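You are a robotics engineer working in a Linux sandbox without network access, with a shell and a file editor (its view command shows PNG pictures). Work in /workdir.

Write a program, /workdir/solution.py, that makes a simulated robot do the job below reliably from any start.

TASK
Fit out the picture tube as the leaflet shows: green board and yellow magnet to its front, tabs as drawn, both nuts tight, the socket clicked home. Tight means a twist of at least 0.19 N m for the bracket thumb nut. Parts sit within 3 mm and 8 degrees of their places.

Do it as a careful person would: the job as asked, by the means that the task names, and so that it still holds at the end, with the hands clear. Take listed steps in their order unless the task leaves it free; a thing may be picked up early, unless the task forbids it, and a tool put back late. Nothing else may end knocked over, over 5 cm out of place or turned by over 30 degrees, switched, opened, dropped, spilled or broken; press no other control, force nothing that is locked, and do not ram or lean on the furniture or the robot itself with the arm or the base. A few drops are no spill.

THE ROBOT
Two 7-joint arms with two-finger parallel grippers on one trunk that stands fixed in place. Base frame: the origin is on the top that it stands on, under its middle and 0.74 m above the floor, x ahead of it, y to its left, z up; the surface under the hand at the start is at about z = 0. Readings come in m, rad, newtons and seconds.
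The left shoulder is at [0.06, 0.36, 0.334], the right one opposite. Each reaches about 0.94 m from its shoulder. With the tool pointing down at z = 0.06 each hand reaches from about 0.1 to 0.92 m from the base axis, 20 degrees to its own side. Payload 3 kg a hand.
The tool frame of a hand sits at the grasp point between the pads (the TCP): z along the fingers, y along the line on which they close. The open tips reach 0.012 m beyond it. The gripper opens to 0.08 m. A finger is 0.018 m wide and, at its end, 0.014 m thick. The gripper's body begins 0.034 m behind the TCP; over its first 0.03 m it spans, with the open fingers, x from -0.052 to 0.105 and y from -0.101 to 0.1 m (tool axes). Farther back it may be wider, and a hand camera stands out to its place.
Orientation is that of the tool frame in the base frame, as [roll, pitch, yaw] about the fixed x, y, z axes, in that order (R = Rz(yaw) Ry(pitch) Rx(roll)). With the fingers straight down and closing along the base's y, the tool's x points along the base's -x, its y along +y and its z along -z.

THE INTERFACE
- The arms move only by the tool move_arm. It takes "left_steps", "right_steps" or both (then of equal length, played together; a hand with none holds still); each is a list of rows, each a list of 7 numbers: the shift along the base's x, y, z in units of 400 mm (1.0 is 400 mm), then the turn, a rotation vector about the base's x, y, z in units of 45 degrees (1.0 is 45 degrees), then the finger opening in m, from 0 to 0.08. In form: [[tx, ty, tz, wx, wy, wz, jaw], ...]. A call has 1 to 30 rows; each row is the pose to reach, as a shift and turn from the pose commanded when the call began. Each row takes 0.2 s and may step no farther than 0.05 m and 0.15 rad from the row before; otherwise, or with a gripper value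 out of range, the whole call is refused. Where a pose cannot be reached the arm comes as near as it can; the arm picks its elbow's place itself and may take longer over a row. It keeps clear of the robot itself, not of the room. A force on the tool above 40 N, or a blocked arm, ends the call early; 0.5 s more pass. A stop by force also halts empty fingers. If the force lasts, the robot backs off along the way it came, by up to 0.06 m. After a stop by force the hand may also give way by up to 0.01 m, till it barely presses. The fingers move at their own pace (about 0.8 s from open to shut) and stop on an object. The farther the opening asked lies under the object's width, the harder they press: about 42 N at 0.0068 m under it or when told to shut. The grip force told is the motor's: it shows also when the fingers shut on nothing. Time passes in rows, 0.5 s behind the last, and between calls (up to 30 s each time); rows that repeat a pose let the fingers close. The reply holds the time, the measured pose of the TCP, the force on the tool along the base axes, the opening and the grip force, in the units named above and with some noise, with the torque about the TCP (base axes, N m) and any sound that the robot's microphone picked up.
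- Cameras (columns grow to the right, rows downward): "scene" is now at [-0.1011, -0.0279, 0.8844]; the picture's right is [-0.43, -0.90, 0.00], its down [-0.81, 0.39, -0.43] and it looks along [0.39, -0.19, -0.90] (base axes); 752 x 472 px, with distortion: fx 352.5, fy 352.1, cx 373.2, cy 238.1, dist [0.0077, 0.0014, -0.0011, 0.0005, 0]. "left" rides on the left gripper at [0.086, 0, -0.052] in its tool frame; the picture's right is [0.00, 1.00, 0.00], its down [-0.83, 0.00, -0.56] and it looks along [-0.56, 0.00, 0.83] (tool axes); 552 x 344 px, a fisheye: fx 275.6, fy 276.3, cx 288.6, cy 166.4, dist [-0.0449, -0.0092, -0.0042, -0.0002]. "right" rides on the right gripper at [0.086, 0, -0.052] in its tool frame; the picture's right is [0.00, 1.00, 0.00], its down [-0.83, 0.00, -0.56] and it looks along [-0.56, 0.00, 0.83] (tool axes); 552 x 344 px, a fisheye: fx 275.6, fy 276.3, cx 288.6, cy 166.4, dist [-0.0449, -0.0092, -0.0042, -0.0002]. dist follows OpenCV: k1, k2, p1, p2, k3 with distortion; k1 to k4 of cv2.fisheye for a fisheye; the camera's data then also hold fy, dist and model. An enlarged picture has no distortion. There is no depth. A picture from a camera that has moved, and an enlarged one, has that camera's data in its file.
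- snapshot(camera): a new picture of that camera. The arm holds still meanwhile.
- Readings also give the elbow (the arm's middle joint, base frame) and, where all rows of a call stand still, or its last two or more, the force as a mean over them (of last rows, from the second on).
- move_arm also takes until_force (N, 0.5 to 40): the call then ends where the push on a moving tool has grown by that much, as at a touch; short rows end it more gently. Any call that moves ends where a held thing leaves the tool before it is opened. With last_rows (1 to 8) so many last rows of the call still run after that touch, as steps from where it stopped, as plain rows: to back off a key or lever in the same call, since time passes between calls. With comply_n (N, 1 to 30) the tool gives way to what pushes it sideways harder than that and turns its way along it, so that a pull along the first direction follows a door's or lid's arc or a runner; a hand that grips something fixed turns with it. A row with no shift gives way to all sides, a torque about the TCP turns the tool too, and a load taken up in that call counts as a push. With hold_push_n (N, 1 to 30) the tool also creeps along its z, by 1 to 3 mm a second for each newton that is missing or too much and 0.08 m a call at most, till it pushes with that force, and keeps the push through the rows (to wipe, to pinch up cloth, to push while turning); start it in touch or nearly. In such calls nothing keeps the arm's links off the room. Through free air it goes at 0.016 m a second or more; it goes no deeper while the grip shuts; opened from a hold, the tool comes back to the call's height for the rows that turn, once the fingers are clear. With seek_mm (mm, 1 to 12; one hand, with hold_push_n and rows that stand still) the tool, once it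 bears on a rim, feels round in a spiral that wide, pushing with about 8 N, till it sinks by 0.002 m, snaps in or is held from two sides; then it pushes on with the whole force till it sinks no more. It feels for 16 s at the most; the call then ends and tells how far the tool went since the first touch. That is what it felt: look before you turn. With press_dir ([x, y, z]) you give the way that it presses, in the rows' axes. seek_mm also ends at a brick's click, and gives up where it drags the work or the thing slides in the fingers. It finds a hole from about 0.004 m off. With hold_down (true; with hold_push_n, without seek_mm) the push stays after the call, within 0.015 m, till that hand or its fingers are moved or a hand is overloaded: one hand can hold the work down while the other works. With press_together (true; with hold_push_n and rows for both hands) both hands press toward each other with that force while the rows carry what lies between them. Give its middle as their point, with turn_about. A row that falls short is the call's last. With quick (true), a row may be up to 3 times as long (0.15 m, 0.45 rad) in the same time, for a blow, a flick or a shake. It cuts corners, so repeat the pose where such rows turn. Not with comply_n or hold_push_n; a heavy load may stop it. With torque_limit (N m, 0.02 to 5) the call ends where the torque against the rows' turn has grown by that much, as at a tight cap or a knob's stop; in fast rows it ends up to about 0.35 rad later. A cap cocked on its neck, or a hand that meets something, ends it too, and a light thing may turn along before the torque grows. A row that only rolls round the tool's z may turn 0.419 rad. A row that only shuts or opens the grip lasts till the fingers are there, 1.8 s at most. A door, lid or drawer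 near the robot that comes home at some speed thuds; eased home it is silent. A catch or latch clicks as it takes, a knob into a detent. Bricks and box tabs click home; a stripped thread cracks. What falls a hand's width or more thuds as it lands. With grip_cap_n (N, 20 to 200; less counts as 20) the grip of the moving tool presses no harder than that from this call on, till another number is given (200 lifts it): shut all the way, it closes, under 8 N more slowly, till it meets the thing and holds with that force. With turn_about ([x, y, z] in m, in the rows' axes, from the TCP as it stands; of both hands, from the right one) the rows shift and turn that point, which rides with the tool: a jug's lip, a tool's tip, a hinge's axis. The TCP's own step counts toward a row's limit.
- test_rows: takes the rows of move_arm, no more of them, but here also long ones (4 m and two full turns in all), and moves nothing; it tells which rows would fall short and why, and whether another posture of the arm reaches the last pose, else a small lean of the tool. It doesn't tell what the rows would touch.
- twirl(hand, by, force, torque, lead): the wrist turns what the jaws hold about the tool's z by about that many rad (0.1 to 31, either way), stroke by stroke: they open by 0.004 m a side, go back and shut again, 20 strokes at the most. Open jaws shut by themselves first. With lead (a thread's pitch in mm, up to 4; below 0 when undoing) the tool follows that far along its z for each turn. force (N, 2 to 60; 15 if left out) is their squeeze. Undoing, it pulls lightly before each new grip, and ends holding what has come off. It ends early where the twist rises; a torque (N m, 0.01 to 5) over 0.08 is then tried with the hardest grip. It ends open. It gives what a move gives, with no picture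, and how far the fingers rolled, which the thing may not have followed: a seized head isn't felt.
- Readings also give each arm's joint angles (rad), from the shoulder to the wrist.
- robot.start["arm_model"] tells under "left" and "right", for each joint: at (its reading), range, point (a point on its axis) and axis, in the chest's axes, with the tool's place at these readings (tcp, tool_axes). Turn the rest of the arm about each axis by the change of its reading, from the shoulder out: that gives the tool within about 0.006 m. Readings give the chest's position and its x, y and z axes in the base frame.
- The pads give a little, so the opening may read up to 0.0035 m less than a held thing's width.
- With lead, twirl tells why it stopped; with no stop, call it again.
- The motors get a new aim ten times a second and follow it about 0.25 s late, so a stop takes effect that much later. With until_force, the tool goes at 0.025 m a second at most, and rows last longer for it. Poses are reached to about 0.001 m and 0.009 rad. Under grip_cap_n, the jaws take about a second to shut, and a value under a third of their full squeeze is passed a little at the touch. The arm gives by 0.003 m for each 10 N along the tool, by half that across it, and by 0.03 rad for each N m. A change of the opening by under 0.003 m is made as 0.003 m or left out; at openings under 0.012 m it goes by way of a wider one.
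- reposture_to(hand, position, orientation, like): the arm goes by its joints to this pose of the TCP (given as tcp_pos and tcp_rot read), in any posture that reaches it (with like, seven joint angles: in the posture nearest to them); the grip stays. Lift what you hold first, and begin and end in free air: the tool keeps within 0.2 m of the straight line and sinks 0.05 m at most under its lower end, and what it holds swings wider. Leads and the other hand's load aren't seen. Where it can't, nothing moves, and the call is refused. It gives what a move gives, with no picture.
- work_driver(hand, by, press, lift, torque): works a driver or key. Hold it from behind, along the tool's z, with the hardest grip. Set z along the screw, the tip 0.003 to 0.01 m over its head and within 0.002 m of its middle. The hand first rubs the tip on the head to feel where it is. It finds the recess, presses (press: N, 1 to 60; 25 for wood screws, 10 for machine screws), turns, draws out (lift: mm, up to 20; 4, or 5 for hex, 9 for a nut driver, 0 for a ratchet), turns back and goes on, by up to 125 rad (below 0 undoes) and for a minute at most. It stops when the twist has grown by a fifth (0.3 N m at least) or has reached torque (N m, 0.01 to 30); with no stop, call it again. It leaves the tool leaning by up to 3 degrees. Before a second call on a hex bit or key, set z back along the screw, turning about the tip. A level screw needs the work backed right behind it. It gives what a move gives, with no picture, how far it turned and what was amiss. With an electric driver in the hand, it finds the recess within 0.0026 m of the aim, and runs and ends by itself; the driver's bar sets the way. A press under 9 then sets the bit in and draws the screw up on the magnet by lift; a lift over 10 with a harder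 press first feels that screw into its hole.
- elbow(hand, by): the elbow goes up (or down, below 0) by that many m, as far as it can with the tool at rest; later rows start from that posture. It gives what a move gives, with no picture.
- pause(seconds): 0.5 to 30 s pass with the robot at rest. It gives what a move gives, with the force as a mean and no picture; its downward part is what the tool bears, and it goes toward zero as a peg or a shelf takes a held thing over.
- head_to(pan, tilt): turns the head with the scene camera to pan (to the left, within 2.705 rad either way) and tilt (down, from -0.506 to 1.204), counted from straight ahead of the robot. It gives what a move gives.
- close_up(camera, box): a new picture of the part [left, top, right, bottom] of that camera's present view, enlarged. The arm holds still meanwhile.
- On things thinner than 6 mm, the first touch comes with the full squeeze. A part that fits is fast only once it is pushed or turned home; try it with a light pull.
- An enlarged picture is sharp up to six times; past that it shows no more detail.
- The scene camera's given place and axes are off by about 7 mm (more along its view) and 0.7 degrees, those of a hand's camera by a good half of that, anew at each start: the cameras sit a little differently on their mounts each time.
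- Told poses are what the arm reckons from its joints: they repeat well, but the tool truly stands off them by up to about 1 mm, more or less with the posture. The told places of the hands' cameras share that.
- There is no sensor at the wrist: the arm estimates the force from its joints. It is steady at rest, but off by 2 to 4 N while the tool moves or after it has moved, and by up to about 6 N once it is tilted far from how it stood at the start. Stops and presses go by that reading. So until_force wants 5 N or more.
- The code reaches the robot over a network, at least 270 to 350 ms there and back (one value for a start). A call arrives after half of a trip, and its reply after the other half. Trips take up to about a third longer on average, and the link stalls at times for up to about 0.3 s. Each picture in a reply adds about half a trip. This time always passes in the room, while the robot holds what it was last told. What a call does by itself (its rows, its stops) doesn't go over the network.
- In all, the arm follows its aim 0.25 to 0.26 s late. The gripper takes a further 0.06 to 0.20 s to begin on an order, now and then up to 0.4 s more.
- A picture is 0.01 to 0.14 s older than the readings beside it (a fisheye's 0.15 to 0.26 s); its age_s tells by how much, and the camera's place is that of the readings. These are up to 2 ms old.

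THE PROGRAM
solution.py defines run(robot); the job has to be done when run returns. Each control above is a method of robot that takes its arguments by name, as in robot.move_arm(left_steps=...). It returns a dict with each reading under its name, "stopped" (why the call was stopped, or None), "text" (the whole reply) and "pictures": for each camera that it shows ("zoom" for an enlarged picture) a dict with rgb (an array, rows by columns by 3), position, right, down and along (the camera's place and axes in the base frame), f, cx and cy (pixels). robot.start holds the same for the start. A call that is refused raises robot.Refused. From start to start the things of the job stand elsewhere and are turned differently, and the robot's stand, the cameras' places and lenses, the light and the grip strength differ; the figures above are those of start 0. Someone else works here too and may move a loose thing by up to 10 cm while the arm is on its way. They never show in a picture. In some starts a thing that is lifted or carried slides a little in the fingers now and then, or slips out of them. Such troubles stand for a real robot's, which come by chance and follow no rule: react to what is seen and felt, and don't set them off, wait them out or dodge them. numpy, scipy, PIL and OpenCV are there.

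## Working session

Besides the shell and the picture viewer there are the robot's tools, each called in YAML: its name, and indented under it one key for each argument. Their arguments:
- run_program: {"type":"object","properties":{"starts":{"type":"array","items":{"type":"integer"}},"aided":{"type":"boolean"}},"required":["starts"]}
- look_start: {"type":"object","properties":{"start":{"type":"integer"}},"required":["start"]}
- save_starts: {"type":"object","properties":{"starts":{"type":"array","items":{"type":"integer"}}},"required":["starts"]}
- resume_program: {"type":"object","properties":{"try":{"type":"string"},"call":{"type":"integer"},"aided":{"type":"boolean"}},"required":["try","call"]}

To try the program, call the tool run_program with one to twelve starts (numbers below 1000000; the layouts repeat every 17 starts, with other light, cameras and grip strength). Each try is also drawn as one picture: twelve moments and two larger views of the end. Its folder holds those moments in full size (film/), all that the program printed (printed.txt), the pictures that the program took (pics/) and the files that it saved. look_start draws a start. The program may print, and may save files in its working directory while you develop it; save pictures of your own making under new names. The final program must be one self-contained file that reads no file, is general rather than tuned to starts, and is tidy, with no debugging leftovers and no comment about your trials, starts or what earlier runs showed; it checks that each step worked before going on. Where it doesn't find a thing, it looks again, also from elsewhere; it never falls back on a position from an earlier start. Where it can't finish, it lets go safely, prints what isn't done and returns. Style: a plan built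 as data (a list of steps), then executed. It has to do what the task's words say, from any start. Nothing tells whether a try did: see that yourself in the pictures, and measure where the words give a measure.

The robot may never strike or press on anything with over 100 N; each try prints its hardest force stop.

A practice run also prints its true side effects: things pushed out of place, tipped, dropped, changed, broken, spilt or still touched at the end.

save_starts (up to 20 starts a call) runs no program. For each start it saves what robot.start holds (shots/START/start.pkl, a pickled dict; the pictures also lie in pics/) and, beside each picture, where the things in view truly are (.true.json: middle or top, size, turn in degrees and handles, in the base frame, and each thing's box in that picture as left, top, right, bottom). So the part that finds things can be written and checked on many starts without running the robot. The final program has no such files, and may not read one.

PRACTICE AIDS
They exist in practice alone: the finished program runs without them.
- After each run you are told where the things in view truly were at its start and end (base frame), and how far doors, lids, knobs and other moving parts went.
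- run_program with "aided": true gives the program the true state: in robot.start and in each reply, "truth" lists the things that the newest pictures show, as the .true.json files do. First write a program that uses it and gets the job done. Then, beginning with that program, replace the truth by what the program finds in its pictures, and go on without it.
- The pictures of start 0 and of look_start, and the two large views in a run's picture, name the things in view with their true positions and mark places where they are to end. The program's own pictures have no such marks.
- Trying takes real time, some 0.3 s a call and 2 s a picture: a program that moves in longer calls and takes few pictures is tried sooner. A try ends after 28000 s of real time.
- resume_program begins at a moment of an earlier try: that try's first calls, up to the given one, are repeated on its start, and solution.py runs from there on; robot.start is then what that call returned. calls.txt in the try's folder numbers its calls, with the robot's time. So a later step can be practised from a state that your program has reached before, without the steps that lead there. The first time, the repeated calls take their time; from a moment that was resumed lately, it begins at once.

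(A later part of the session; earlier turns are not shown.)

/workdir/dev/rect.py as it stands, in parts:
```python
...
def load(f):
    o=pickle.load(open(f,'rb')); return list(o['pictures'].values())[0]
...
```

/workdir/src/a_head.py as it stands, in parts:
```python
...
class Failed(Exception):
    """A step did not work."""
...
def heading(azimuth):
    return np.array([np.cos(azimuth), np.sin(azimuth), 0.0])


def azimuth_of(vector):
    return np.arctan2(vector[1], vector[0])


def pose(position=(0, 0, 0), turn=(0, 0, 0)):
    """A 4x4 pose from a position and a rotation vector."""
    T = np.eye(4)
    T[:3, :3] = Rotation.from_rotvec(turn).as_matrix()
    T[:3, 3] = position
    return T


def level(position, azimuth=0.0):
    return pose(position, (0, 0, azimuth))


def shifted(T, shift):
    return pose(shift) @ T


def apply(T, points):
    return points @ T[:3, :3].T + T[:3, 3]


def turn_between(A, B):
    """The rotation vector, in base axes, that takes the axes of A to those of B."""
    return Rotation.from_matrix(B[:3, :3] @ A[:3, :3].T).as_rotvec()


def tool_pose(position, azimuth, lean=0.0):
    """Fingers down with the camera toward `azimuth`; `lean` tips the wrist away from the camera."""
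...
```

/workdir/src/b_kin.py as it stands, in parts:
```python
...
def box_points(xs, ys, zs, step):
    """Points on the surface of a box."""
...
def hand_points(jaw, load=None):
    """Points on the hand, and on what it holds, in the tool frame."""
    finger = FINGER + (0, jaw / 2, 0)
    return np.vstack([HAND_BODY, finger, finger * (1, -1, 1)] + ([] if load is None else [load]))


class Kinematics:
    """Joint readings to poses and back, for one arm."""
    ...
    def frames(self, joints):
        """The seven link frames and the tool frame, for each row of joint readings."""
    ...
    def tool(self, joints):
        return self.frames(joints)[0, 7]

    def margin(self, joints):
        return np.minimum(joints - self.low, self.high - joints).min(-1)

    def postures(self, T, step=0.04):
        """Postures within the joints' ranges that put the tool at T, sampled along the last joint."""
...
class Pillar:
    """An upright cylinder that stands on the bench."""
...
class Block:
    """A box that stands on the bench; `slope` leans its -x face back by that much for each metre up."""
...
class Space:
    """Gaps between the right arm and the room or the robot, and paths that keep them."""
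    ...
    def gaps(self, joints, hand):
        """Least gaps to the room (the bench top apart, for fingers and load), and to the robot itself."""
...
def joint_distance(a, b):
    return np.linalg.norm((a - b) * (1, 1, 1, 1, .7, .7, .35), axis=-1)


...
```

```bash
cd /workdir/src; cat > c_arm.py <<'EOF'

# ---------------------------------------------------------------- driving the arm

class Arm:
    """The right arm: its last readings, straight moves, and free moves by its joints."""

    def __init__(self, robot):
        self.robot = robot
        self.kin = Kinematics(robot.start, "right")
        self.space = Space(self.kin)
        self.jaw, self.load = 0.08, None
        self.note(robot.start)

    def note(self, reply):
        self.T = pose(reply["right_tcp_pos"], Rotation.from_euler("xyz", reply["right_tcp_rot"]).as_rotvec())
        self.joints = np.array(reply["right_joint angles"])
        self.width, self.force = reply["right_width"], np.array(reply["right_contact_force"])
        self.stopped, self.text = reply["stopped"], reply["text"]
        return reply

    def play(self, rows, **options):
        """Run rows of (shift, turn, opening), given from the present pose."""
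        steps = [[*map(float, np.r_[np.array(shift) / 0.4, np.array(turn) / (np.pi / 4), jaw])]
                 for shift, turn, jaw in rows]
        self.jaw = rows[-1][2]
        return self.note(self.robot.move_arm(right_steps=steps, **options))

    def glide(self, goal, jaw=None, step=0.03, settle=0, **options):
        """Move the tool in a straight line to the pose `goal`."""
        shift, turn = goal[:3, 3] - self.T[:3, 3], turn_between(self.T, goal)
        n = int(np.clip(np.ceil(max(np.linalg.norm(shift) / step, np.linalg.norm(turn) / 0.12)), 1, 30 - settle))
        parts = [*np.arange(1, n + 1) / n] + [1] * settle
        return self.play([(shift * t, turn * t, self.jaw if jaw is None else jaw) for t in parts], **options)

    def nudge(self, shift, **options):
        return self.glide(shifted(self.T, shift), **options)

    def set_jaw(self, opening, **options):
        return self.play([((0, 0, 0), (0, 0, 0), opening)] * 2, **options)

    def hop(self, joints):
        T = self.kin.tool(joints)
        self.note(self.robot.reposture_to(hand="right", position=T[:3, 3].tolist(), like=joints.tolist(),
                                          orientation=Rotation.from_matrix(T[:3, :3]).as_euler("xyz").tolist()))

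    def hops(self, a, b):
        """Cut a straight joint move into hops on which the tool keeps near a straight line."""
        way = self.kin.frames(np.linspace(a, b, 9))[:, 7, :3, 3]
        bow = np.linalg.norm(way - np.linspace(way[0], way[-1], 9), axis=1).max()
        if bow < 0.08 and min(way[0, 2], way[-1, 2]) - way[:, 2].min() < 0.02 and abs(b - a)[:6].max() < 1.7:
            return [b]
        return self.hops(a, (a + b) / 2) + self.hops((a + b) / 2, b)

    def travel(self, goal):
        """Go to the posture `goal` through free air."""
        for _ in range(4):
            path = self.space.path(self.joints, goal, hand_points(max(self.jaw, self.width), self.load))
            if path is None:
                break
            try:
                for q in [q for a, b in zip(path, path[1:]) for q in self.hops(a, b)]:
                    self.hop(q)
                    if self.stopped or abs(self.joints - q).max() > 0.3:
                        break
                else:
                    return
            except self.robot.Refused as why:
                print("refused", why, q.round(3).tolist())
                continue
        raise Failed("no free way for the arm")

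    def ease(self, joints, hand):
        """How much room each posture leaves to the joints' ends, the robot and the things around; over 0 will do."""
        room, own, _ = self.space.gaps(joints, hand)
        return np.minimum(np.minimum(self.kin.margin(joints) - 0.02, (own - 0.012) * 9), (room - 0.0015) * 30)

    def course(self, poses, hand, near=None, keep=3):
        """The easiest postures at the first of `poses` from which the others follow smoothly: [(score, joints)]."""
        layers = []
        for T in poses:
            q = self.kin.postures(T, 0.06)
            q = q[self.kin.margin(q) > 0.02]
            if not len(q):
                return []
            layers.append(q)
        layers = [(q, np.minimum(self.ease(q, hand), 0.2)) for q in layers]
        q, score = layers[-1]
        for before, ease in layers[-2::-1]:
            close = abs(before[:, None] - q[None]).max(-1) < 0.5
            q, score = before, np.minimum(ease, np.where(close, score, -1).max(1))
        q, score = q[score > 0], score[score > 0]
        score = score + 0.1 * self.kin.margin(q)
        if near is not None:
            score = score - 0.012 * joint_distance(q, near)
        found = []
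        for k in np.argsort(-score):
            if len(found) < keep and all(joint_distance(q[k], other) > 1 for _, other in found):
                found.append((score[k], q[k]))
        return found

    def reach(self, poses):
        """Go to the first of `poses`, in a posture from which the others can follow."""
        for _, joints in self.course(poses, hand_points(max(self.jaw, self.width), self.load), self.joints):
            try:
                return self.travel(joints)
            except Failed:
                continue
        raise Failed("the arm can't get there")

EOF
cat > d_parts.py <<'EOF'

# ---------------------------------------------------------------- the things

@dataclass(frozen=True)
class Part:
    """A part's frame sits in the middle of its underside, with x along its tab, board, magnet or length."""
    name: str
    radius: float                   # half the width at which it is gripped
    height: float
    nose: tuple = None              # what stands out along x: (reach, half width)
    foot: float = 0.0               # radius at the underside, where that is wider
    grip_height: float = 0.0        # least height of the pads' middle over the underside
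    symmetry: int = 0               # how many turns look alike; 0 where any does
    lies_at: float = 0.0            # height of the underside where it is laid out

    def outline(self):
        """Points on the part, in its own frame."""
        if self is BRACKET:
            return box_points((-.078, .078), (-.019, .019), (0, self.height), .02)
        rim = np.array([heading(a) for a in np.arange(12) * np.pi / 6])
        points = [rim * max(self.radius, self.foot), rim * self.radius + UP * self.height]
        if self.nose:
            points.append(box_points((self.radius, self.nose[0]), (-self.nose[1], self.nose[1]), (0, self.height), 1))
        return np.vstack(points)

    def obstacles(self, T):
        top = T[2, 3] + self.height
        if self is BRACKET:
            return [Block(T[:3, 3], azimuth_of(T[:3, 0]), (.078, .019), top)]
        found = [Pillar(T[:3, 3], max(self.radius, self.foot), top)]
        if self.nose:
            middle = apply(T, np.array([self.nose[0] / 2, 0, 0]))
            found.append(Block(middle, azimuth_of(T[:3, 0]), (self.nose[0] / 2, self.nose[1]), top))
        return found


CUSHION = Part("rubber cushion ring", .021, .008)
YOKE = Part("deflection yoke", .023, .032, nose=(.028, .012), foot=.027, grip_height=.027, symmetry=1)
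BRACKET = Part("yoke bracket", .019, .005, symmetry=2, lies_at=.014)
NUT = Part("bracket thumb nut", .013, .014, grip_height=.014)
RED = Part("red centring ring", .017, .008, nose=(.031, .005), symmetry=1)
BLUE = Part("blue centring ring", .017, .008, nose=(.031, .005), symmetry=1)
MAGNET = Part("focus magnet", .0225, .014)
TRAP = Part("ion trap", .0145, .010, nose=(.0255, .008), symmetry=1)
SOCKET = Part("neck socket", .013, .018, grip_height=.016, symmetry=8)

# The tube's frame sits on the bench under the neck, with x to its front.
STAND = (-.055, .061, .080)         # back, front and half width
NECK_RADIUS, CAP_TOP, PIN_TOP = .010, .164, .172
POST_SPAN, POST_TOP, STUD_TOP = .066, .107, .129


def tube_obstacles(T, stack=()):
    """The tube on its stand; `stack` lists the fitted parts as (part, pose)."""
    turn, centre = azimuth_of(T[:3, 0]), T[:3, 3]
    found = [Block(apply(T, np.array([.003, 0, 0])), turn, (.058, .080), .008), Block(centre, turn, (.044, .057), .038),
             Block(centre, turn, (.034, .044), .055), Pillar(centre, .022, .068),
             Pillar(centre, NECK_RADIUS, CAP_TOP), Pillar(centre, .006, PIN_TOP)]
    for side in (-1, 1):
        post = apply(T, np.array([0, side * POST_SPAN, 0]))
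        found += [Pillar(post, .0055, POST_TOP), Pillar(post, .003, STUD_TOP)]
    return found + [o for part, at in stack for o in part.obstacles(at)]


@dataclass(frozen=True)
class Grip:
    """How the tool stands on a part: the camera's side from the part's x, the lean, and the shift along x."""
    side: float
    lean: float
    slide: float = 0.0

    def tool_on(self, part):
        """The tool's pose in the part's frame."""
        lowest = .009 * (np.cos(self.lean) + abs(np.sin(self.lean)))
        height = .004 if part is BRACKET else max(part.grip_height, lowest + .001)
        T = tool_pose((self.slide, 0, height), self.side, self.lean)
        return shifted(T, -PAD_MIDDLE * T[:3, 2])

EOF
cd ../dev; cat > common.py <<'EOF'
import pickle,time,json,sys,os,glob
exec(''.join(open(f).read() for f in sorted(glob.glob('/workdir/src/[a-y]_*.py'))))
np.set_printoptions(precision=3,suppress=True,linewidth=200)
PARTS={p.name:p for p in (CUSHION,YOKE,BRACKET,NUT,RED,BLUE,MAGNET,TRAP,SOCKET)}
class Fake:
    class Refused(Exception): pass
    def __init__(s,n): s.start=pickle.load(open(f'/workdir/shots/{n}/start.pkl','rb'))
def part_pose(t):
    p=PARTS[t['name']]; az=(t['yaw']-(0 if p is BRACKET else 90))*DEG
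    c=np.array(t['centre'],float); c[2]=t['foot_top_z'][0] if 'foot_top_z' in t else p.lies_at
    if p.nose: c-=heading(az)*(p.nose[0]-max(p.radius,p.foot))/2
    return level(c,az)
def truth(n):
    T={}
    for c in ['scene','right','left']:
        for t in json.load(open(f'/workdir/shots/{n}/pics/000_{c}.true.json'))['things']: T[(t['name'],tuple(t['centre']))]=t
    return list(T.values())
TY={0:-.4,1:-.25,2:-.45,3:-.4,4:-.25,5:-.35,6:-.4,7:-.35,8:-.35,9:-.35,10:-.4,11:-.35,12:-.35,13:-.45,14:-.35,15:-.45,16:-.35}
def fixed_room(things,ty):
    room=[Block((0.125,ty-0.323),0,(0.135,0.055),0.105),Block((0.15,ty-0.6),0,(0.1,0.2),0.11),Block((0.414,ty-0.565),0,(0.097,0.21),0.265,0.5)]
    for t in things:
        if t['name']=='picture tube leaflet': room.append(Block(t['centre'],(t['yaw']+90)*DEG,(0.097,0.21),0.265,0.5))
        if t['name']=='bracket rest': room.append(Block(t['centre'],t['yaw']*DEG,(0.022,0.045),0.014))
    return room
EOF
cat > t7.py <<'EOF'
from common import *
A=Arm(Fake(8))
for ty in (-0.25,-0.3,-0.35,-0.4,-0.45):
    tube=level((0.26,ty,0),np.pi); A.space.room=tube_obstacles(tube)
    res=[]
    for flipb in (90,-90):
      for lean in (-10,0,10,20,30,35,40,45):
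        for slide in (-0.04,-0.05,-0.06,-0.068):
            G=Grip(0,lean*DEG,slide).tool_on(BRACKET)
            poses=[tube@level((0,0,z),flipb*DEG)@G for z in (0.18,0.15,0.125,0.108)]
            c=A.course(poses,hand_points(0.045))
            if c: res.append((round(c[0][0],3),flipb,lean,slide,c[0][1]))
    res.sort(key=lambda r:-r[0]); print('bracket',ty)
    for r in res[:4]: print('  ',*r)
    A.space.room=tube_obstacles(tube,[(BRACKET,tube@level((0,0,0.107),np.pi/2))])
    for side in (-1,1):
        post=apply(tube,np.array([0,side*POST_SPAN,0])); out=azimuth_of(post-tube[:3,3])
        print(' nut',post,[ (d,[round(c[0],2) for c in A.course([level(post+UP*z,out+d*DEG)@Grip(0,0).tool_on(NUT) for z in (0.133,0.112)],hand_points(0.034),keep=2)]) for d in (-60,-45,0,45,60)])
EOF
time python3 t7.py | sed 's/np.float64//g'
```

```text
bracket -0.25
   0.246 90 45 -0.068 [-0.664  1.217  1.703  2.578 -1.001  2.083  0.372]
   0.244 90 45 -0.06 [-0.691  1.237  1.711  2.597 -1.011  2.1    0.372]
   0.242 90 40 -0.068 [-0.723  1.303  1.742  2.617 -1.051  2.083  0.372]
   0.242 90 45 -0.05 [-0.725  1.265  1.721  2.621 -1.023  2.123  0.372]
 nut [ 0.26  -0.184  0.   ] [(-60, []), (-45, [(0.01), (0.01)]), (0, [(0.01), (0.01)]), (45, [(0.01), (0.01)]), (60, [])]
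 nut [ 0.26  -0.316  0.   ] [(-60, []), (-45, [(0.05), (0.05)]), (0, [(0.05), (0.03)]), (45, [(0.05), (0.05)]), (60, [])]
bracket -0.3
   0.234 90 45 -0.068 [-0.831  1.377  1.746  2.692 -1.068  2.217  0.372]
   0.232 90 45 -0.06 [-0.856  1.41   1.751  2.709 -1.08   2.247  0.372]
   0.23 90 40 -0.068 [-0.913  1.365  1.79   2.74  -1.089  2.137  0.312]
   0.229 90 45 -0.05 [-0.918  1.325  1.771  2.744 -1.071  2.177  0.312]
 nut [ 0.26  -0.234  0.   ] [(-60, []), (-45, [(0.04), (0.04)]), (0, [(0.04), (0.04)]), (45, [(0.04), (0.04)]), (60, [])]
 nut [ 0.26  -0.366  0.   ] [(-60, []), (-45, [(0.05), (0.05)]), (0, [(0.05), (0.05)]), (45, [(0.05), (0.05)]), (60, [])]
bracket -0.35
   0.155 -90 45 -0.068 [ 1.126  1.452 -1.808  2.86   1.15   2.294 -0.228]
   0.14 -90 45 -0.06 [ 1.148  1.516 -1.804  2.873  1.171  2.351 -0.228]
   0.135 90 45 -0.068 [-1.018  1.501  1.778  2.805 -1.133  2.333  0.312]
   0.114 90 45 -0.06 [ 2.026 -1.283 -1.311  2.847 -1.101  2.144  0.192]
 nut [ 0.26  -0.284  0.   ] [(-60, []), (-45, [(0.05), (0.05)]), (0, [(0.05), (0.05)]), (45, [(0.05), (0.05)]), (60, [])]
 nut [ 0.26  -0.416  0.   ] [(-60, []), (-45, [(0.05), (0.05)]), (0, [(0.05), (0.05)]), (45, [(0.05), (0.05)]), (60, [])]
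bracket -0.4
   0.23 -90 45 -0.068 [ 0.907  1.413 -1.762  2.74   1.09   2.252 -0.348]
   0.227 -90 45 -0.06 [ 0.932  1.453 -1.765  2.756  1.104  2.287 -0.348]
   0.225 -90 40 -0.068 [ 0.989  1.416 -1.805  2.785  1.114  2.183 -0.288]
   0.225 -90 45 -0.05 [ 0.996  1.376 -1.786  2.789  1.099  2.223 -0.288]
 nut [ 0.26  -0.334  0.   ] [(-60, []), (-45, [(0.05), (0.05)]), (0, [(0.05), (0.05)]), (45, [(0.05), (0.05)]), (60, [])]
 nut [ 0.26  -0.466  0.   ] [(-60, []), (-45, [(0.04), (0.04)]), (0, [(0.04), (0.04)]), (45, [(0.04), (0.04)]), (60, [])]
bracket -0.45
   0.241 -90 45 -0.068 [ 0.742  1.219 -1.726  2.631  1.013  2.087 -0.348]
   0.239 -90 45 -0.06 [ 0.769  1.244 -1.734  2.65   1.024  2.107 -0.348]
   0.237 -90 40 -0.068 [ 0.8    1.317 -1.763  2.669  1.062  2.095 -0.348]
   0.236 -90 45 -0.05 [ 0.803  1.279 -1.742  2.672  1.039  2.136 -0.348]
 nut [ 0.26  -0.384  0.   ] [(-60, []), (-45, [(0.05), (0.05)]), (0, [(0.05), (0.05)]), (45, [(0.05), (0.05)]), (60, [])]
 nut [ 0.26  -0.516  0.   ] [(-60, []), (-45, [(0.02), (0.02)]), (0, [(0.02), (0.02)]), (45, [(0.02), (0.02)]), (60, [])]
real	0m7.038s
user	0m6.348s
sys	0m0.713s
```

```bash
cd /workdir; ls -la . src dev runs shots | head -120; wc -l src/* dev/*.py
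```

```text
.:
total 40
drwxr-xr-x  8 agent agent 4096 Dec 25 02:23 .
drwxr-xr-x 22 root  root  4096 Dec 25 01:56 ..
drwxr-xr-x  2 agent agent 4096 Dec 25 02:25 dev
drwxr-xr-x  2 agent agent 4096 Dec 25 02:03 pics
drwxr-xr-x  7 agent agent 4096 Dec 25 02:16 runs
drwxr-xr-x 19 agent agent 4096 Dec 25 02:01 shots
-rw-r--r--  1 agent agent 8030 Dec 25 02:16 solution.py
drwxr-xr-x  2 agent agent 4096 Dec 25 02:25 src
drwxr-xr-x  3 agent agent 4096 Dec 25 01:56 start0

dev:
total 60
drwxr-xr-x 2 agent agent 4096 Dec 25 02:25 .
drwxr-xr-x 8 agent agent 4096 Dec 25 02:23 ..
-rw-r--r-- 1 agent agent 2867 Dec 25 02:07 aik.py
-rw-r--r-- 1 agent agent 2113 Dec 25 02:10 base0.py
-rw-r--r-- 1 agent agent 1440 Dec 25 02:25 common.py
-rw-r--r-- 1 agent agent 1528 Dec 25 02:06 kin.py
-rw-r--r-- 1 agent agent  644 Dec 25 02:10 mont.py
-rw-r--r-- 1 agent agent 1158 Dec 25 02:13 rect.py
-rw-r--r-- 1 agent agent  907 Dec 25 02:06 t1.py
-rw-r--r-- 1 agent agent  785 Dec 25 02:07 t2.py
-rw-r--r-- 1 agent agent  760 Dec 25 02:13 t3.py
-rw-r--r-- 1 agent agent  632 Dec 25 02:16 t4.py
-rw-r--r-- 1 agent agent  654 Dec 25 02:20 t5.py
-rw-r--r-- 1 agent agent 1323 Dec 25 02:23 t6.py
-rw-r--r-- 1 agent agent 1023 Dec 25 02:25 t7.py

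runs:
total 28
drwxr-xr-x 7 agent agent 4096 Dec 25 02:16 .
drwxr-xr-x 8 agent agent 4096 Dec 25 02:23 ..
drwxr-xr-x 4 agent agent 4096 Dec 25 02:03 002_start0
drwxr-xr-x 4 agent agent 4096 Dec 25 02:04 003_start0
drwxr-xr-x 4 agent agent 4096 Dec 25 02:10 004_start1
drwxr-xr-x 4 agent agent 4096 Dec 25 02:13 005_start1
drwxr-xr-x 4 agent agent 4096 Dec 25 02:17 006_start8

shots:
total 76
drwxr-xr-x 19 agent agent 4096 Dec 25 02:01 .
drwxr-xr-x  8 agent agent 4096 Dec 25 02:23 ..
drwxr-xr-x  3 agent agent 4096 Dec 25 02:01 0
drwxr-xr-x  3 agent agent 4096 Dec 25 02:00 1
drwxr-xr-x  3 agent agent 4096 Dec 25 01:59 10
drwxr-xr-x  3 agent agent 4096 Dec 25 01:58 11
drwxr-xr-x  3 agent agent 4096 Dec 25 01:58 12
drwxr-xr-x  3 agent agent 4096 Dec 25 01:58 13
drwxr-xr-x  3 agent agent 4096 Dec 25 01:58 14
drwxr-xr-x  3 agent agent 4096 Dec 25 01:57 15
drwxr-xr-x  3 agent agent 4096 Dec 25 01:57 16
drwxr-xr-x  3 agent agent 4096 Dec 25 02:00 2
drwxr-xr-x  3 agent agent 4096 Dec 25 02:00 3
drwxr-xr-x  3 agent agent 4096 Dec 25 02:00 4
drwxr-xr-x  3 agent agent 4096 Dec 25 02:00 5
drwxr-xr-x  3 agent agent 4096 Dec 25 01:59 6
drwxr-xr-x  3 agent agent 4096 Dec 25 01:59 7
drwxr-xr-x  3 agent agent 4096 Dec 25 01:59 8
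drwxr-xr-x  3 agent agent 4096 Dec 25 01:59 9

src:
total 40
drwxr-xr-x 2 agent agent  4096 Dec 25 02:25 .
drwxr-xr-x 8 agent agent  4096 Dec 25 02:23 ..
-rw-r--r-- 1 agent agent  1728 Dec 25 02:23 a_head.py
-rw-r--r-- 1 agent agent 12906 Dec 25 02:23 b_kin.py
-rw-r--r-- 1 agent agent  5155 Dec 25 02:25 c_arm.py
-rw-r--r-- 1 agent agent  3832 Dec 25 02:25 d_parts.py
   66 src/a_head.py
  247 src/b_kin.py
  109 src/c_arm.py
   78 src/d_parts.py
   60 dev/aik.py
   39 dev/base0.py
   24 dev/common.py
   32 dev/kin.py
   12 dev/mont.py
   25 dev/rect.py
   20 dev/t1.py
   17 dev/t2.py
   11 dev/t3.py
   12 dev/t4.py
   12 dev/t5.py
   24 dev/t6.py
   18 dev/t7.py
  806 total
```

```bash
cd /workdir; cat src/a_head.py src/b_kin.py
```

```text
"""Fit out the picture tube as its leaflet shows, working with the right arm and its hand camera.

Lengths are in metres and angles in radians, in the robot's base frame. The job is the list PLAN at the end.
"""
from dataclasses import dataclass, field, replace

import cv2
import numpy as np
from scipy import ndimage
from scipy.optimize import least_squares
from scipy.spatial.transform import Rotation

MM = 0.001
DEG = np.pi / 180
UP = np.array([0.0, 0.0, 1.0])


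class Failed(Exception):
    """A step did not work."""


def wrap(angle, period=2 * np.pi):
    return (angle + period / 2) % period - period / 2


def heading(azimuth):
    return np.array([np.cos(azimuth), np.sin(azimuth), 0.0])


def azimuth_of(vector):
    return np.arctan2(vector[1], vector[0])


def pose(position=(0, 0, 0), turn=(0, 0, 0)):
    """A 4x4 pose from a position and a rotation vector."""
    T = np.eye(4)
    T[:3, :3] = Rotation.from_rotvec(turn).as_matrix()
    T[:3, 3] = position
    return T


def level(position, azimuth=0.0):
    return pose(position, (0, 0, azimuth))


def shifted(T, shift):
    return pose(shift) @ T


def apply(T, points):
    return points @ T[:3, :3].T + T[:3, 3]


def turn_between(A, B):
    """The rotation vector, in base axes, that takes the axes of A to those of B."""
    return Rotation.from_matrix(B[:3, :3] @ A[:3, :3].T).as_rotvec()


def tool_pose(position, azimuth, lean=0.0):
    """Fingers down with the camera toward `azimuth`; `lean` tips the wrist away from the camera."""
    T = pose(position)
    T[:3, 0] = heading(azimuth) * np.cos(lean) + UP * np.sin(lean)
    T[:3, 2] = heading(azimuth) * np.sin(lean) - UP * np.cos(lean)
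    T[:3, 1] = np.cross(T[:3, 2], T[:3, 0])
    return T


# ---------------------------------------------------------------- the arm's shape

UPPER_ARM, FOREARM, ELBOW_OFFSET, WRIST_OFFSET, WRIST_TO_TCP = 0.316, 0.384, 0.0825, 0.088, 0.207
LINKS = [(0, 0, 0), (0, 0, -1), (0, UPPER_ARM, 1), (ELBOW_OFFSET, 0, 1), (-ELBOW_OFFSET, FOREARM, -1),
         (0, 0, 1), (WRIST_OFFSET, 0, 1)]                   # offset, length and twist in quarter turns
BALLS = np.array([                                          # link, centre in that link's frame, radius
    (0, 0, 0, -.16, .058), (0, 0, -.01, -.11, .06), (0, 0, -.04, -.06, .058), (0, 0, -.03, 0, .056),
    (0, 0, -.075, 0, .056), (1, 0, 0, .03, .056), (1, 0, 0, .075, .056), (1, 0, -.06, .04, .058),
    (1, 0, -.11, .01, .06), (1, 0, -.16, 0, .058), (2, 0, 0, -.1, .06), (2, .02, .02, -.055, .055),
    (2, .0825, .02, 0, .055), (2, .0825, .058, 0, .054), (3, 0, 0, .02, .055), (3, 0, 0, .058, .054),
    (3, -.06, .055, .02, .055), (3, -.0825, .1, 0, .06), (4, 0, 0, -.23, .06), (4, 0, .03, -.18, .05),
    (4, 0, .07, -.13, .035), (4, 0, .085, -.08, .035), (4, 0, .08, 0, .052), (4, 0, .03, 0, .052),
    (5, 0, 0, .005, .05), (5, .045, 0, 0, .048), (5, .088, .035, 0, .047), (5, .088, -.01, 0, .047),
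    (6, 0, 0, .075, .046)])
BALL_LINK, BALL_RADIUS = BALLS[:, 0].astype(int), BALLS[:, 4]
PALM = 0.034                                                # from the TCP back to the gripper's body
PAD_MIDDLE = 0.003                                          # from the TCP on to the middle of the pads


def box_points(xs, ys, zs, step):
    """Points on the surface of a box."""
    axes = [np.linspace(a, b, max(2, int(np.ceil(abs(b - a) / step)) + 1)) for a, b in (xs, ys, zs)]
    grid = np.stack(np.meshgrid(*axes, indexing="ij"), -1)
    outer = np.ones(grid.shape[:3], bool)
    outer[1:-1, 1:-1, 1:-1] = False
    return grid[outer]


HAND_BODY = np.vstack([
    box_points((-.032, .032), (-.102, .102), (-.058, -PALM), .0125),
    box_points((-.032, .032), (-.102, .102), (-.115, -.08), .035),
    box_points((-.052, -.036), (-.016, .016), (-.11, -.044), .016),
    box_points((.074, .108), (-.015, .015), (-.08, -.044), .016),
    box_points((.035, .085), (-.007, .007), (-.12, -.085), .02)])
FINGER = np.vstack([box_points((-.009, .009), (0, .014), (-.006, .011), .009),
                    box_points((-.0105, .0105), (.008, .027), (-.03, -.02), .011)])


def hand_points(jaw, load=None):
    """Points on the hand, and on what it holds, in the tool frame."""
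    finger = FINGER + (0, jaw / 2, 0)
    return np.vstack([HAND_BODY, finger, finger * (1, -1, 1)] + ([] if load is None else [load]))


class Kinematics:
    """Joint readings to poses and back, for one arm."""

    def __init__(self, start, hand):
        model = start["arm_model"][hand]
        side = 1 if hand == "right" else -1
        self.shoulder = np.array(model["point"][0]) + start["chest position"]
        self.low, self.high = np.array(model["range"]).T
        self.sign = np.array([side, 1, side, -1, side, -1, side])
        self.zero = np.array([0, 0, 0, 0, 0, np.pi, 0])

    def frames(self, joints):
        """The seven link frames and the tool frame, for each row of joint readings."""
        angles = np.atleast_2d(joints) * self.sign + self.zero
        T, out = pose(self.shoulder), []
        for (offset, length, twist), angle in zip(LINKS, angles.T):
            spin = np.tile(np.eye(4), (len(angle), 1, 1))
            spin[:, 0, 0] = spin[:, 1, 1] = np.cos(angle)
            spin[:, 1, 0], spin[:, 0, 1], spin[:, 2, 3] = np.sin(angle), -np.sin(angle), length
            T = T @ pose((offset, 0, 0), (twist * np.pi / 2, 0, 0)) @ spin
            out.append(T)
        return np.stack(out + [T @ level((0, 0, WRIST_TO_TCP), np.pi)], 1)

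    def tool(self, joints):
        return self.frames(joints)[0, 7]

    def margin(self, joints):
        return np.minimum(joints - self.low, self.high - joints).min(-1)

    def postures(self, T, step=0.04):
        """Postures within the joints' ranges that put the tool at T, sampled along the last joint."""
        def dot(a, b):
            return (a * b).sum(-1)

        def mix(angle, a, b):
            return np.cos(angle)[:, None] * a + np.sin(angle)[:, None] * b

        upper, fore = np.hypot(UPPER_ARM, ELBOW_OFFSET), np.hypot(FOREARM, ELBOW_OFFSET)
        bends = np.arctan2(ELBOW_OFFSET, UPPER_ARM), np.arctan2(ELBOW_OFFSET, FOREARM)
        t7 = np.arange(self.low[6], self.high[6], step) * self.sign[6]
        x6, y6 = mix(t7, -T[:3, 0], T[:3, 1]), -T[:3, 2]
        reach = T[:3, 3] + WRIST_TO_TCP * y6 - WRIST_OFFSET * x6 - self.shoulder
        d = np.sqrt(dot(reach, reach))
        out = []
        with np.errstate(invalid="ignore"):
            t4 = np.arccos((upper ** 2 + fore ** 2 - d ** 2) / (2 * upper * fore)) - np.pi - sum(bends)
            cone = np.arccos((fore ** 2 + d ** 2 - upper ** 2) / (2 * fore * d)) + bends[1]
            a, b = dot(x6, reach) / d, dot(y6, reach) / d
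            for branch in (1, -1):
                t6 = (np.arctan2(a, b) + branch * np.arccos(np.cos(cone) / np.hypot(a, b)) + 1) % (2 * np.pi) - 1
                z5, x5 = mix(t6, y6, x6), mix(t6, x6, -y6)
                x4 = dot(reach, z5)[:, None] * z5 - reach
                x4 /= np.sqrt(dot(x4, x4))[:, None]
                t5 = np.arctan2(-dot(x4, np.cross(z5, x5)), dot(x4, x5))
                x3, z3 = mix(t4, x4, -z5), mix(t4, z5, x4)
                for flip in (1, -1):
                    t1, t2 = np.arctan2(flip * z3[:, 1], flip * z3[:, 0]), flip * np.arccos(z3[:, 2])
                    ahead = np.c_[np.cos(t1), np.sin(t1), 0 * t1]
                    t3 = np.arctan2(dot(x3, np.cross(UP, ahead)), dot(x3, mix(t2, ahead, -UP)))
                    out.append((np.c_[t1, t2, t3, t4, t5, t6, t7] - self.zero) * self.sign)
            out = np.vstack(out)
            return out[self.margin(out) > 0]


# ---------------------------------------------------------------- the room

class Pillar:
    """An upright cylinder that stands on the bench."""

    def __init__(self, centre, radius, top):
        self.centre, self.radius, self.top = np.array(centre[:2], float), radius, top

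    def distance(self, p):
        return np.maximum(np.hypot(p[..., 0] - self.centre[0], p[..., 1] - self.centre[1]) - self.radius,
                          p[..., 2] - self.top)


class Block:
    """A box that stands on the bench; `slope` leans its -x face back by that much for each metre up."""

    def __init__(self, centre, azimuth, half, top, slope=0.0):
        self.centre, self.half, self.top, self.slope = np.array(centre[:2], float), half, top, slope
        self.cos, self.sin, self.radius = np.cos(azimuth), np.sin(azimuth), np.hypot(*half)

    def distance(self, p):
        dx, dy = p[..., 0] - self.centre[0], p[..., 1] - self.centre[1]
        x, y = dx * self.cos + dy * self.sin, dy * self.cos - dx * self.sin
        face = (self.slope * p[..., 2] - x - self.half[0]) / np.hypot(1, self.slope)
        return np.maximum(np.maximum(face, x - self.half[0]), np.maximum(abs(y) - self.half[1], p[..., 2] - self.top))


def nearest(obstacles, points, radii=0.0, within=0.06):
    """For each row of points, the least gap to the obstacles, up to `within`."""
    gap = np.full(len(points), within)
    flat, reach = points.reshape(-1, 3), within + np.max(radii)
    low, high = flat.min(0) - reach, flat.max(0) + reach
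    for o in obstacles:
        if o.top > low[2] and np.all(o.centre + o.radius > low[:2]) and np.all(o.centre - o.radius < high[:2]):
            gap = np.minimum(gap, (o.distance(points) - radii).min(1))
    return gap


class Space:
    """Gaps between the right arm and the room or the robot, and paths that keep them."""

    def __init__(self, kin):
        self.kin, self.random = kin, np.random.default_rng(1)
        foot = kin.shoulder[:2]
        self.foot = [Pillar(foot, .072, .03), Pillar(foot, .064, .14), Block(foot - (.068, 0), 0, (.088, .092), .025),
                     Block(foot - (.07, 0), 0, (.07, .072), .14)]
        self.trunk = [Pillar((0, 0), .055, .12), Block((-.04, 0), 0, (.1, .035), .25), Pillar((-.05, 0), .075, 1.1),
                      Pillar(foot * (1, -1), .2, 1.1)]
        self.room = []

    def gaps(self, joints, hand):
        """Least gaps to the room (the bench top apart, for fingers and load), and to the robot itself."""
        F = self.kin.frames(joints)
        balls = np.einsum("nbij,bj->nbi", F[:, BALL_LINK, :3, :3], BALLS[:, 1:4]) + F[:, BALL_LINK][..., :3, 3]
        points = hand @ F[:, 7, :3, :3].transpose(0, 2, 1) + F[:, 7, None, :3, 3]
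        moving, outer, inner = BALL_LINK >= 2, BALL_LINK >= 4, BALL_LINK <= 1
        room = np.minimum(nearest(self.room, points), nearest(self.room, balls[:, moving], BALL_RADIUS[moving]))
        room = np.minimum(room, points[:, :len(HAND_BODY), 2].min(1))
        room = np.minimum(room, (balls[:, moving, 2] - BALL_RADIUS[moving]).min(1))
        own = np.minimum(nearest(self.foot + self.trunk, points),
                         nearest(self.foot + self.trunk, balls[:, moving], BALL_RADIUS[moving]))
        body = points[:, :len(HAND_BODY):4]
        for a, radius, b in ((balls[:, outer], BALL_RADIUS[outer, None], inner), (body, 0, inner | (BALL_LINK == 4))):
            apart = np.linalg.norm(a[:, :, None] - balls[:, None, b], axis=-1) - radius - BALL_RADIUS[b]
            own = np.minimum(own, apart.min((1, 2)))
        return room, own, points[..., 2].min(1)

    def path(self, start, goal, hand):
        """Postures from start to goal with free straight joint moves between them, or None."""
        ends = np.array(self.gaps([start, goal], hand)).min(1)
        need = np.minimum((.018, .02, .03), ends - 0.2 * abs(ends) - 0.5 * MM)
        lean = min(np.cos(55 * DEG), -self.kin.frames([start, goal])[:, 7, 2, 2].max() - 0.02)

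        def free(a, b):
            q = np.linspace(a, b, int(abs(b - a).max() / 0.035) + 2)[1:]
            for some in (q[::-5], q):
                if (-self.kin.frames(some)[:, 7, 2, 2]).min() < lean:
                    return False
                if np.any(np.array(self.gaps(some, hand)).min(1) < need):
                    return False
            return True

        if free(start, goal):
            return [start, goal]
        trees = [[(start, None)], [(goal, None)]]
        for k in range(900):
            aim = self.sample(start, goal, k)
            reached = []
            for tree in (trees[k % 2], trees[1 - k % 2]):
                node = min(tree, key=lambda n: joint_distance(n[0], aim))
                for _ in range(8):
                    span = abs(aim - node[0]).max()
                    q = node[0] + (aim - node[0]) * min(1, 0.4 / max(span, 1e-9))
                    if span < 1e-9 or not free(node[0], q):
                        break
                    node = (q, node)
                    tree.append(node)
                reached.append(node)
                if len(reached) == 1:
                    aim = node[0]
            if abs(reached[0][0] - reached[1][0]).max() < 1e-9:
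                halves = [unroll(n) for n in (reached if k % 2 == 0 else reached[::-1])]
                return self.shorten(halves[0][::-1] + halves[1][1:], free)
        return None

    def sample(self, start, goal, k):
        """A posture to grow the search toward: mostly one with the tool down, above the way."""
        a, b = self.kin.tool(start), self.kin.tool(goal)
        t = self.random.choice([0, 1, self.random.random()])
        between, spread = start + t * (goal - start), min(0.2, 0.04 + k * 0.002)
        if k % 4 < 3:
            place = a[:3, 3] + t * (b[:3, 3] - a[:3, 3]) + self.random.normal(0, spread, 3) * (1, 1, 0)
            place[2] += self.random.uniform(0, 0.25)
            T = self.kin.tool(between) if k % 4 else tool_pose(place, self.random.uniform(-np.pi, np.pi))
            q = self.kin.postures(pose(place, self.random.normal(0, 0.2, 3)) @ pose(-T[:3, 3]) @ T, 0.1)
            q = q[self.kin.margin(q) > 0.04]
            if len(q):
                return q[np.argmin(joint_distance(q, between) + self.random.uniform(0, 8 * spread, len(q)))]
        return np.clip(between + self.random.normal(0, 4 * spread, 7), self.kin.low + 0.04, self.kin.high - 0.04)

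    def shorten(self, path, free):
        for _ in range(2):
            short, i = [path[0]], 0
            while i < len(path) - 1:
                i = next(j for j in range(len(path) - 1, i, -1) if j == i + 1 or free(path[i], path[j]))
                short.append(path[i])
            path = [q for a, b in zip(short, short[1:]) for q in np.linspace(a, b, 4, endpoint=False)] + short[-1:]
            path.reverse()
        return short[::-1]


def joint_distance(a, b):
    return np.linalg.norm((a - b) * (1, 1, 1, 1, .7, .7, .35), axis=-1)


def unroll(node):
    return [] if node is None else [node[0]] + unroll(node[1])
```

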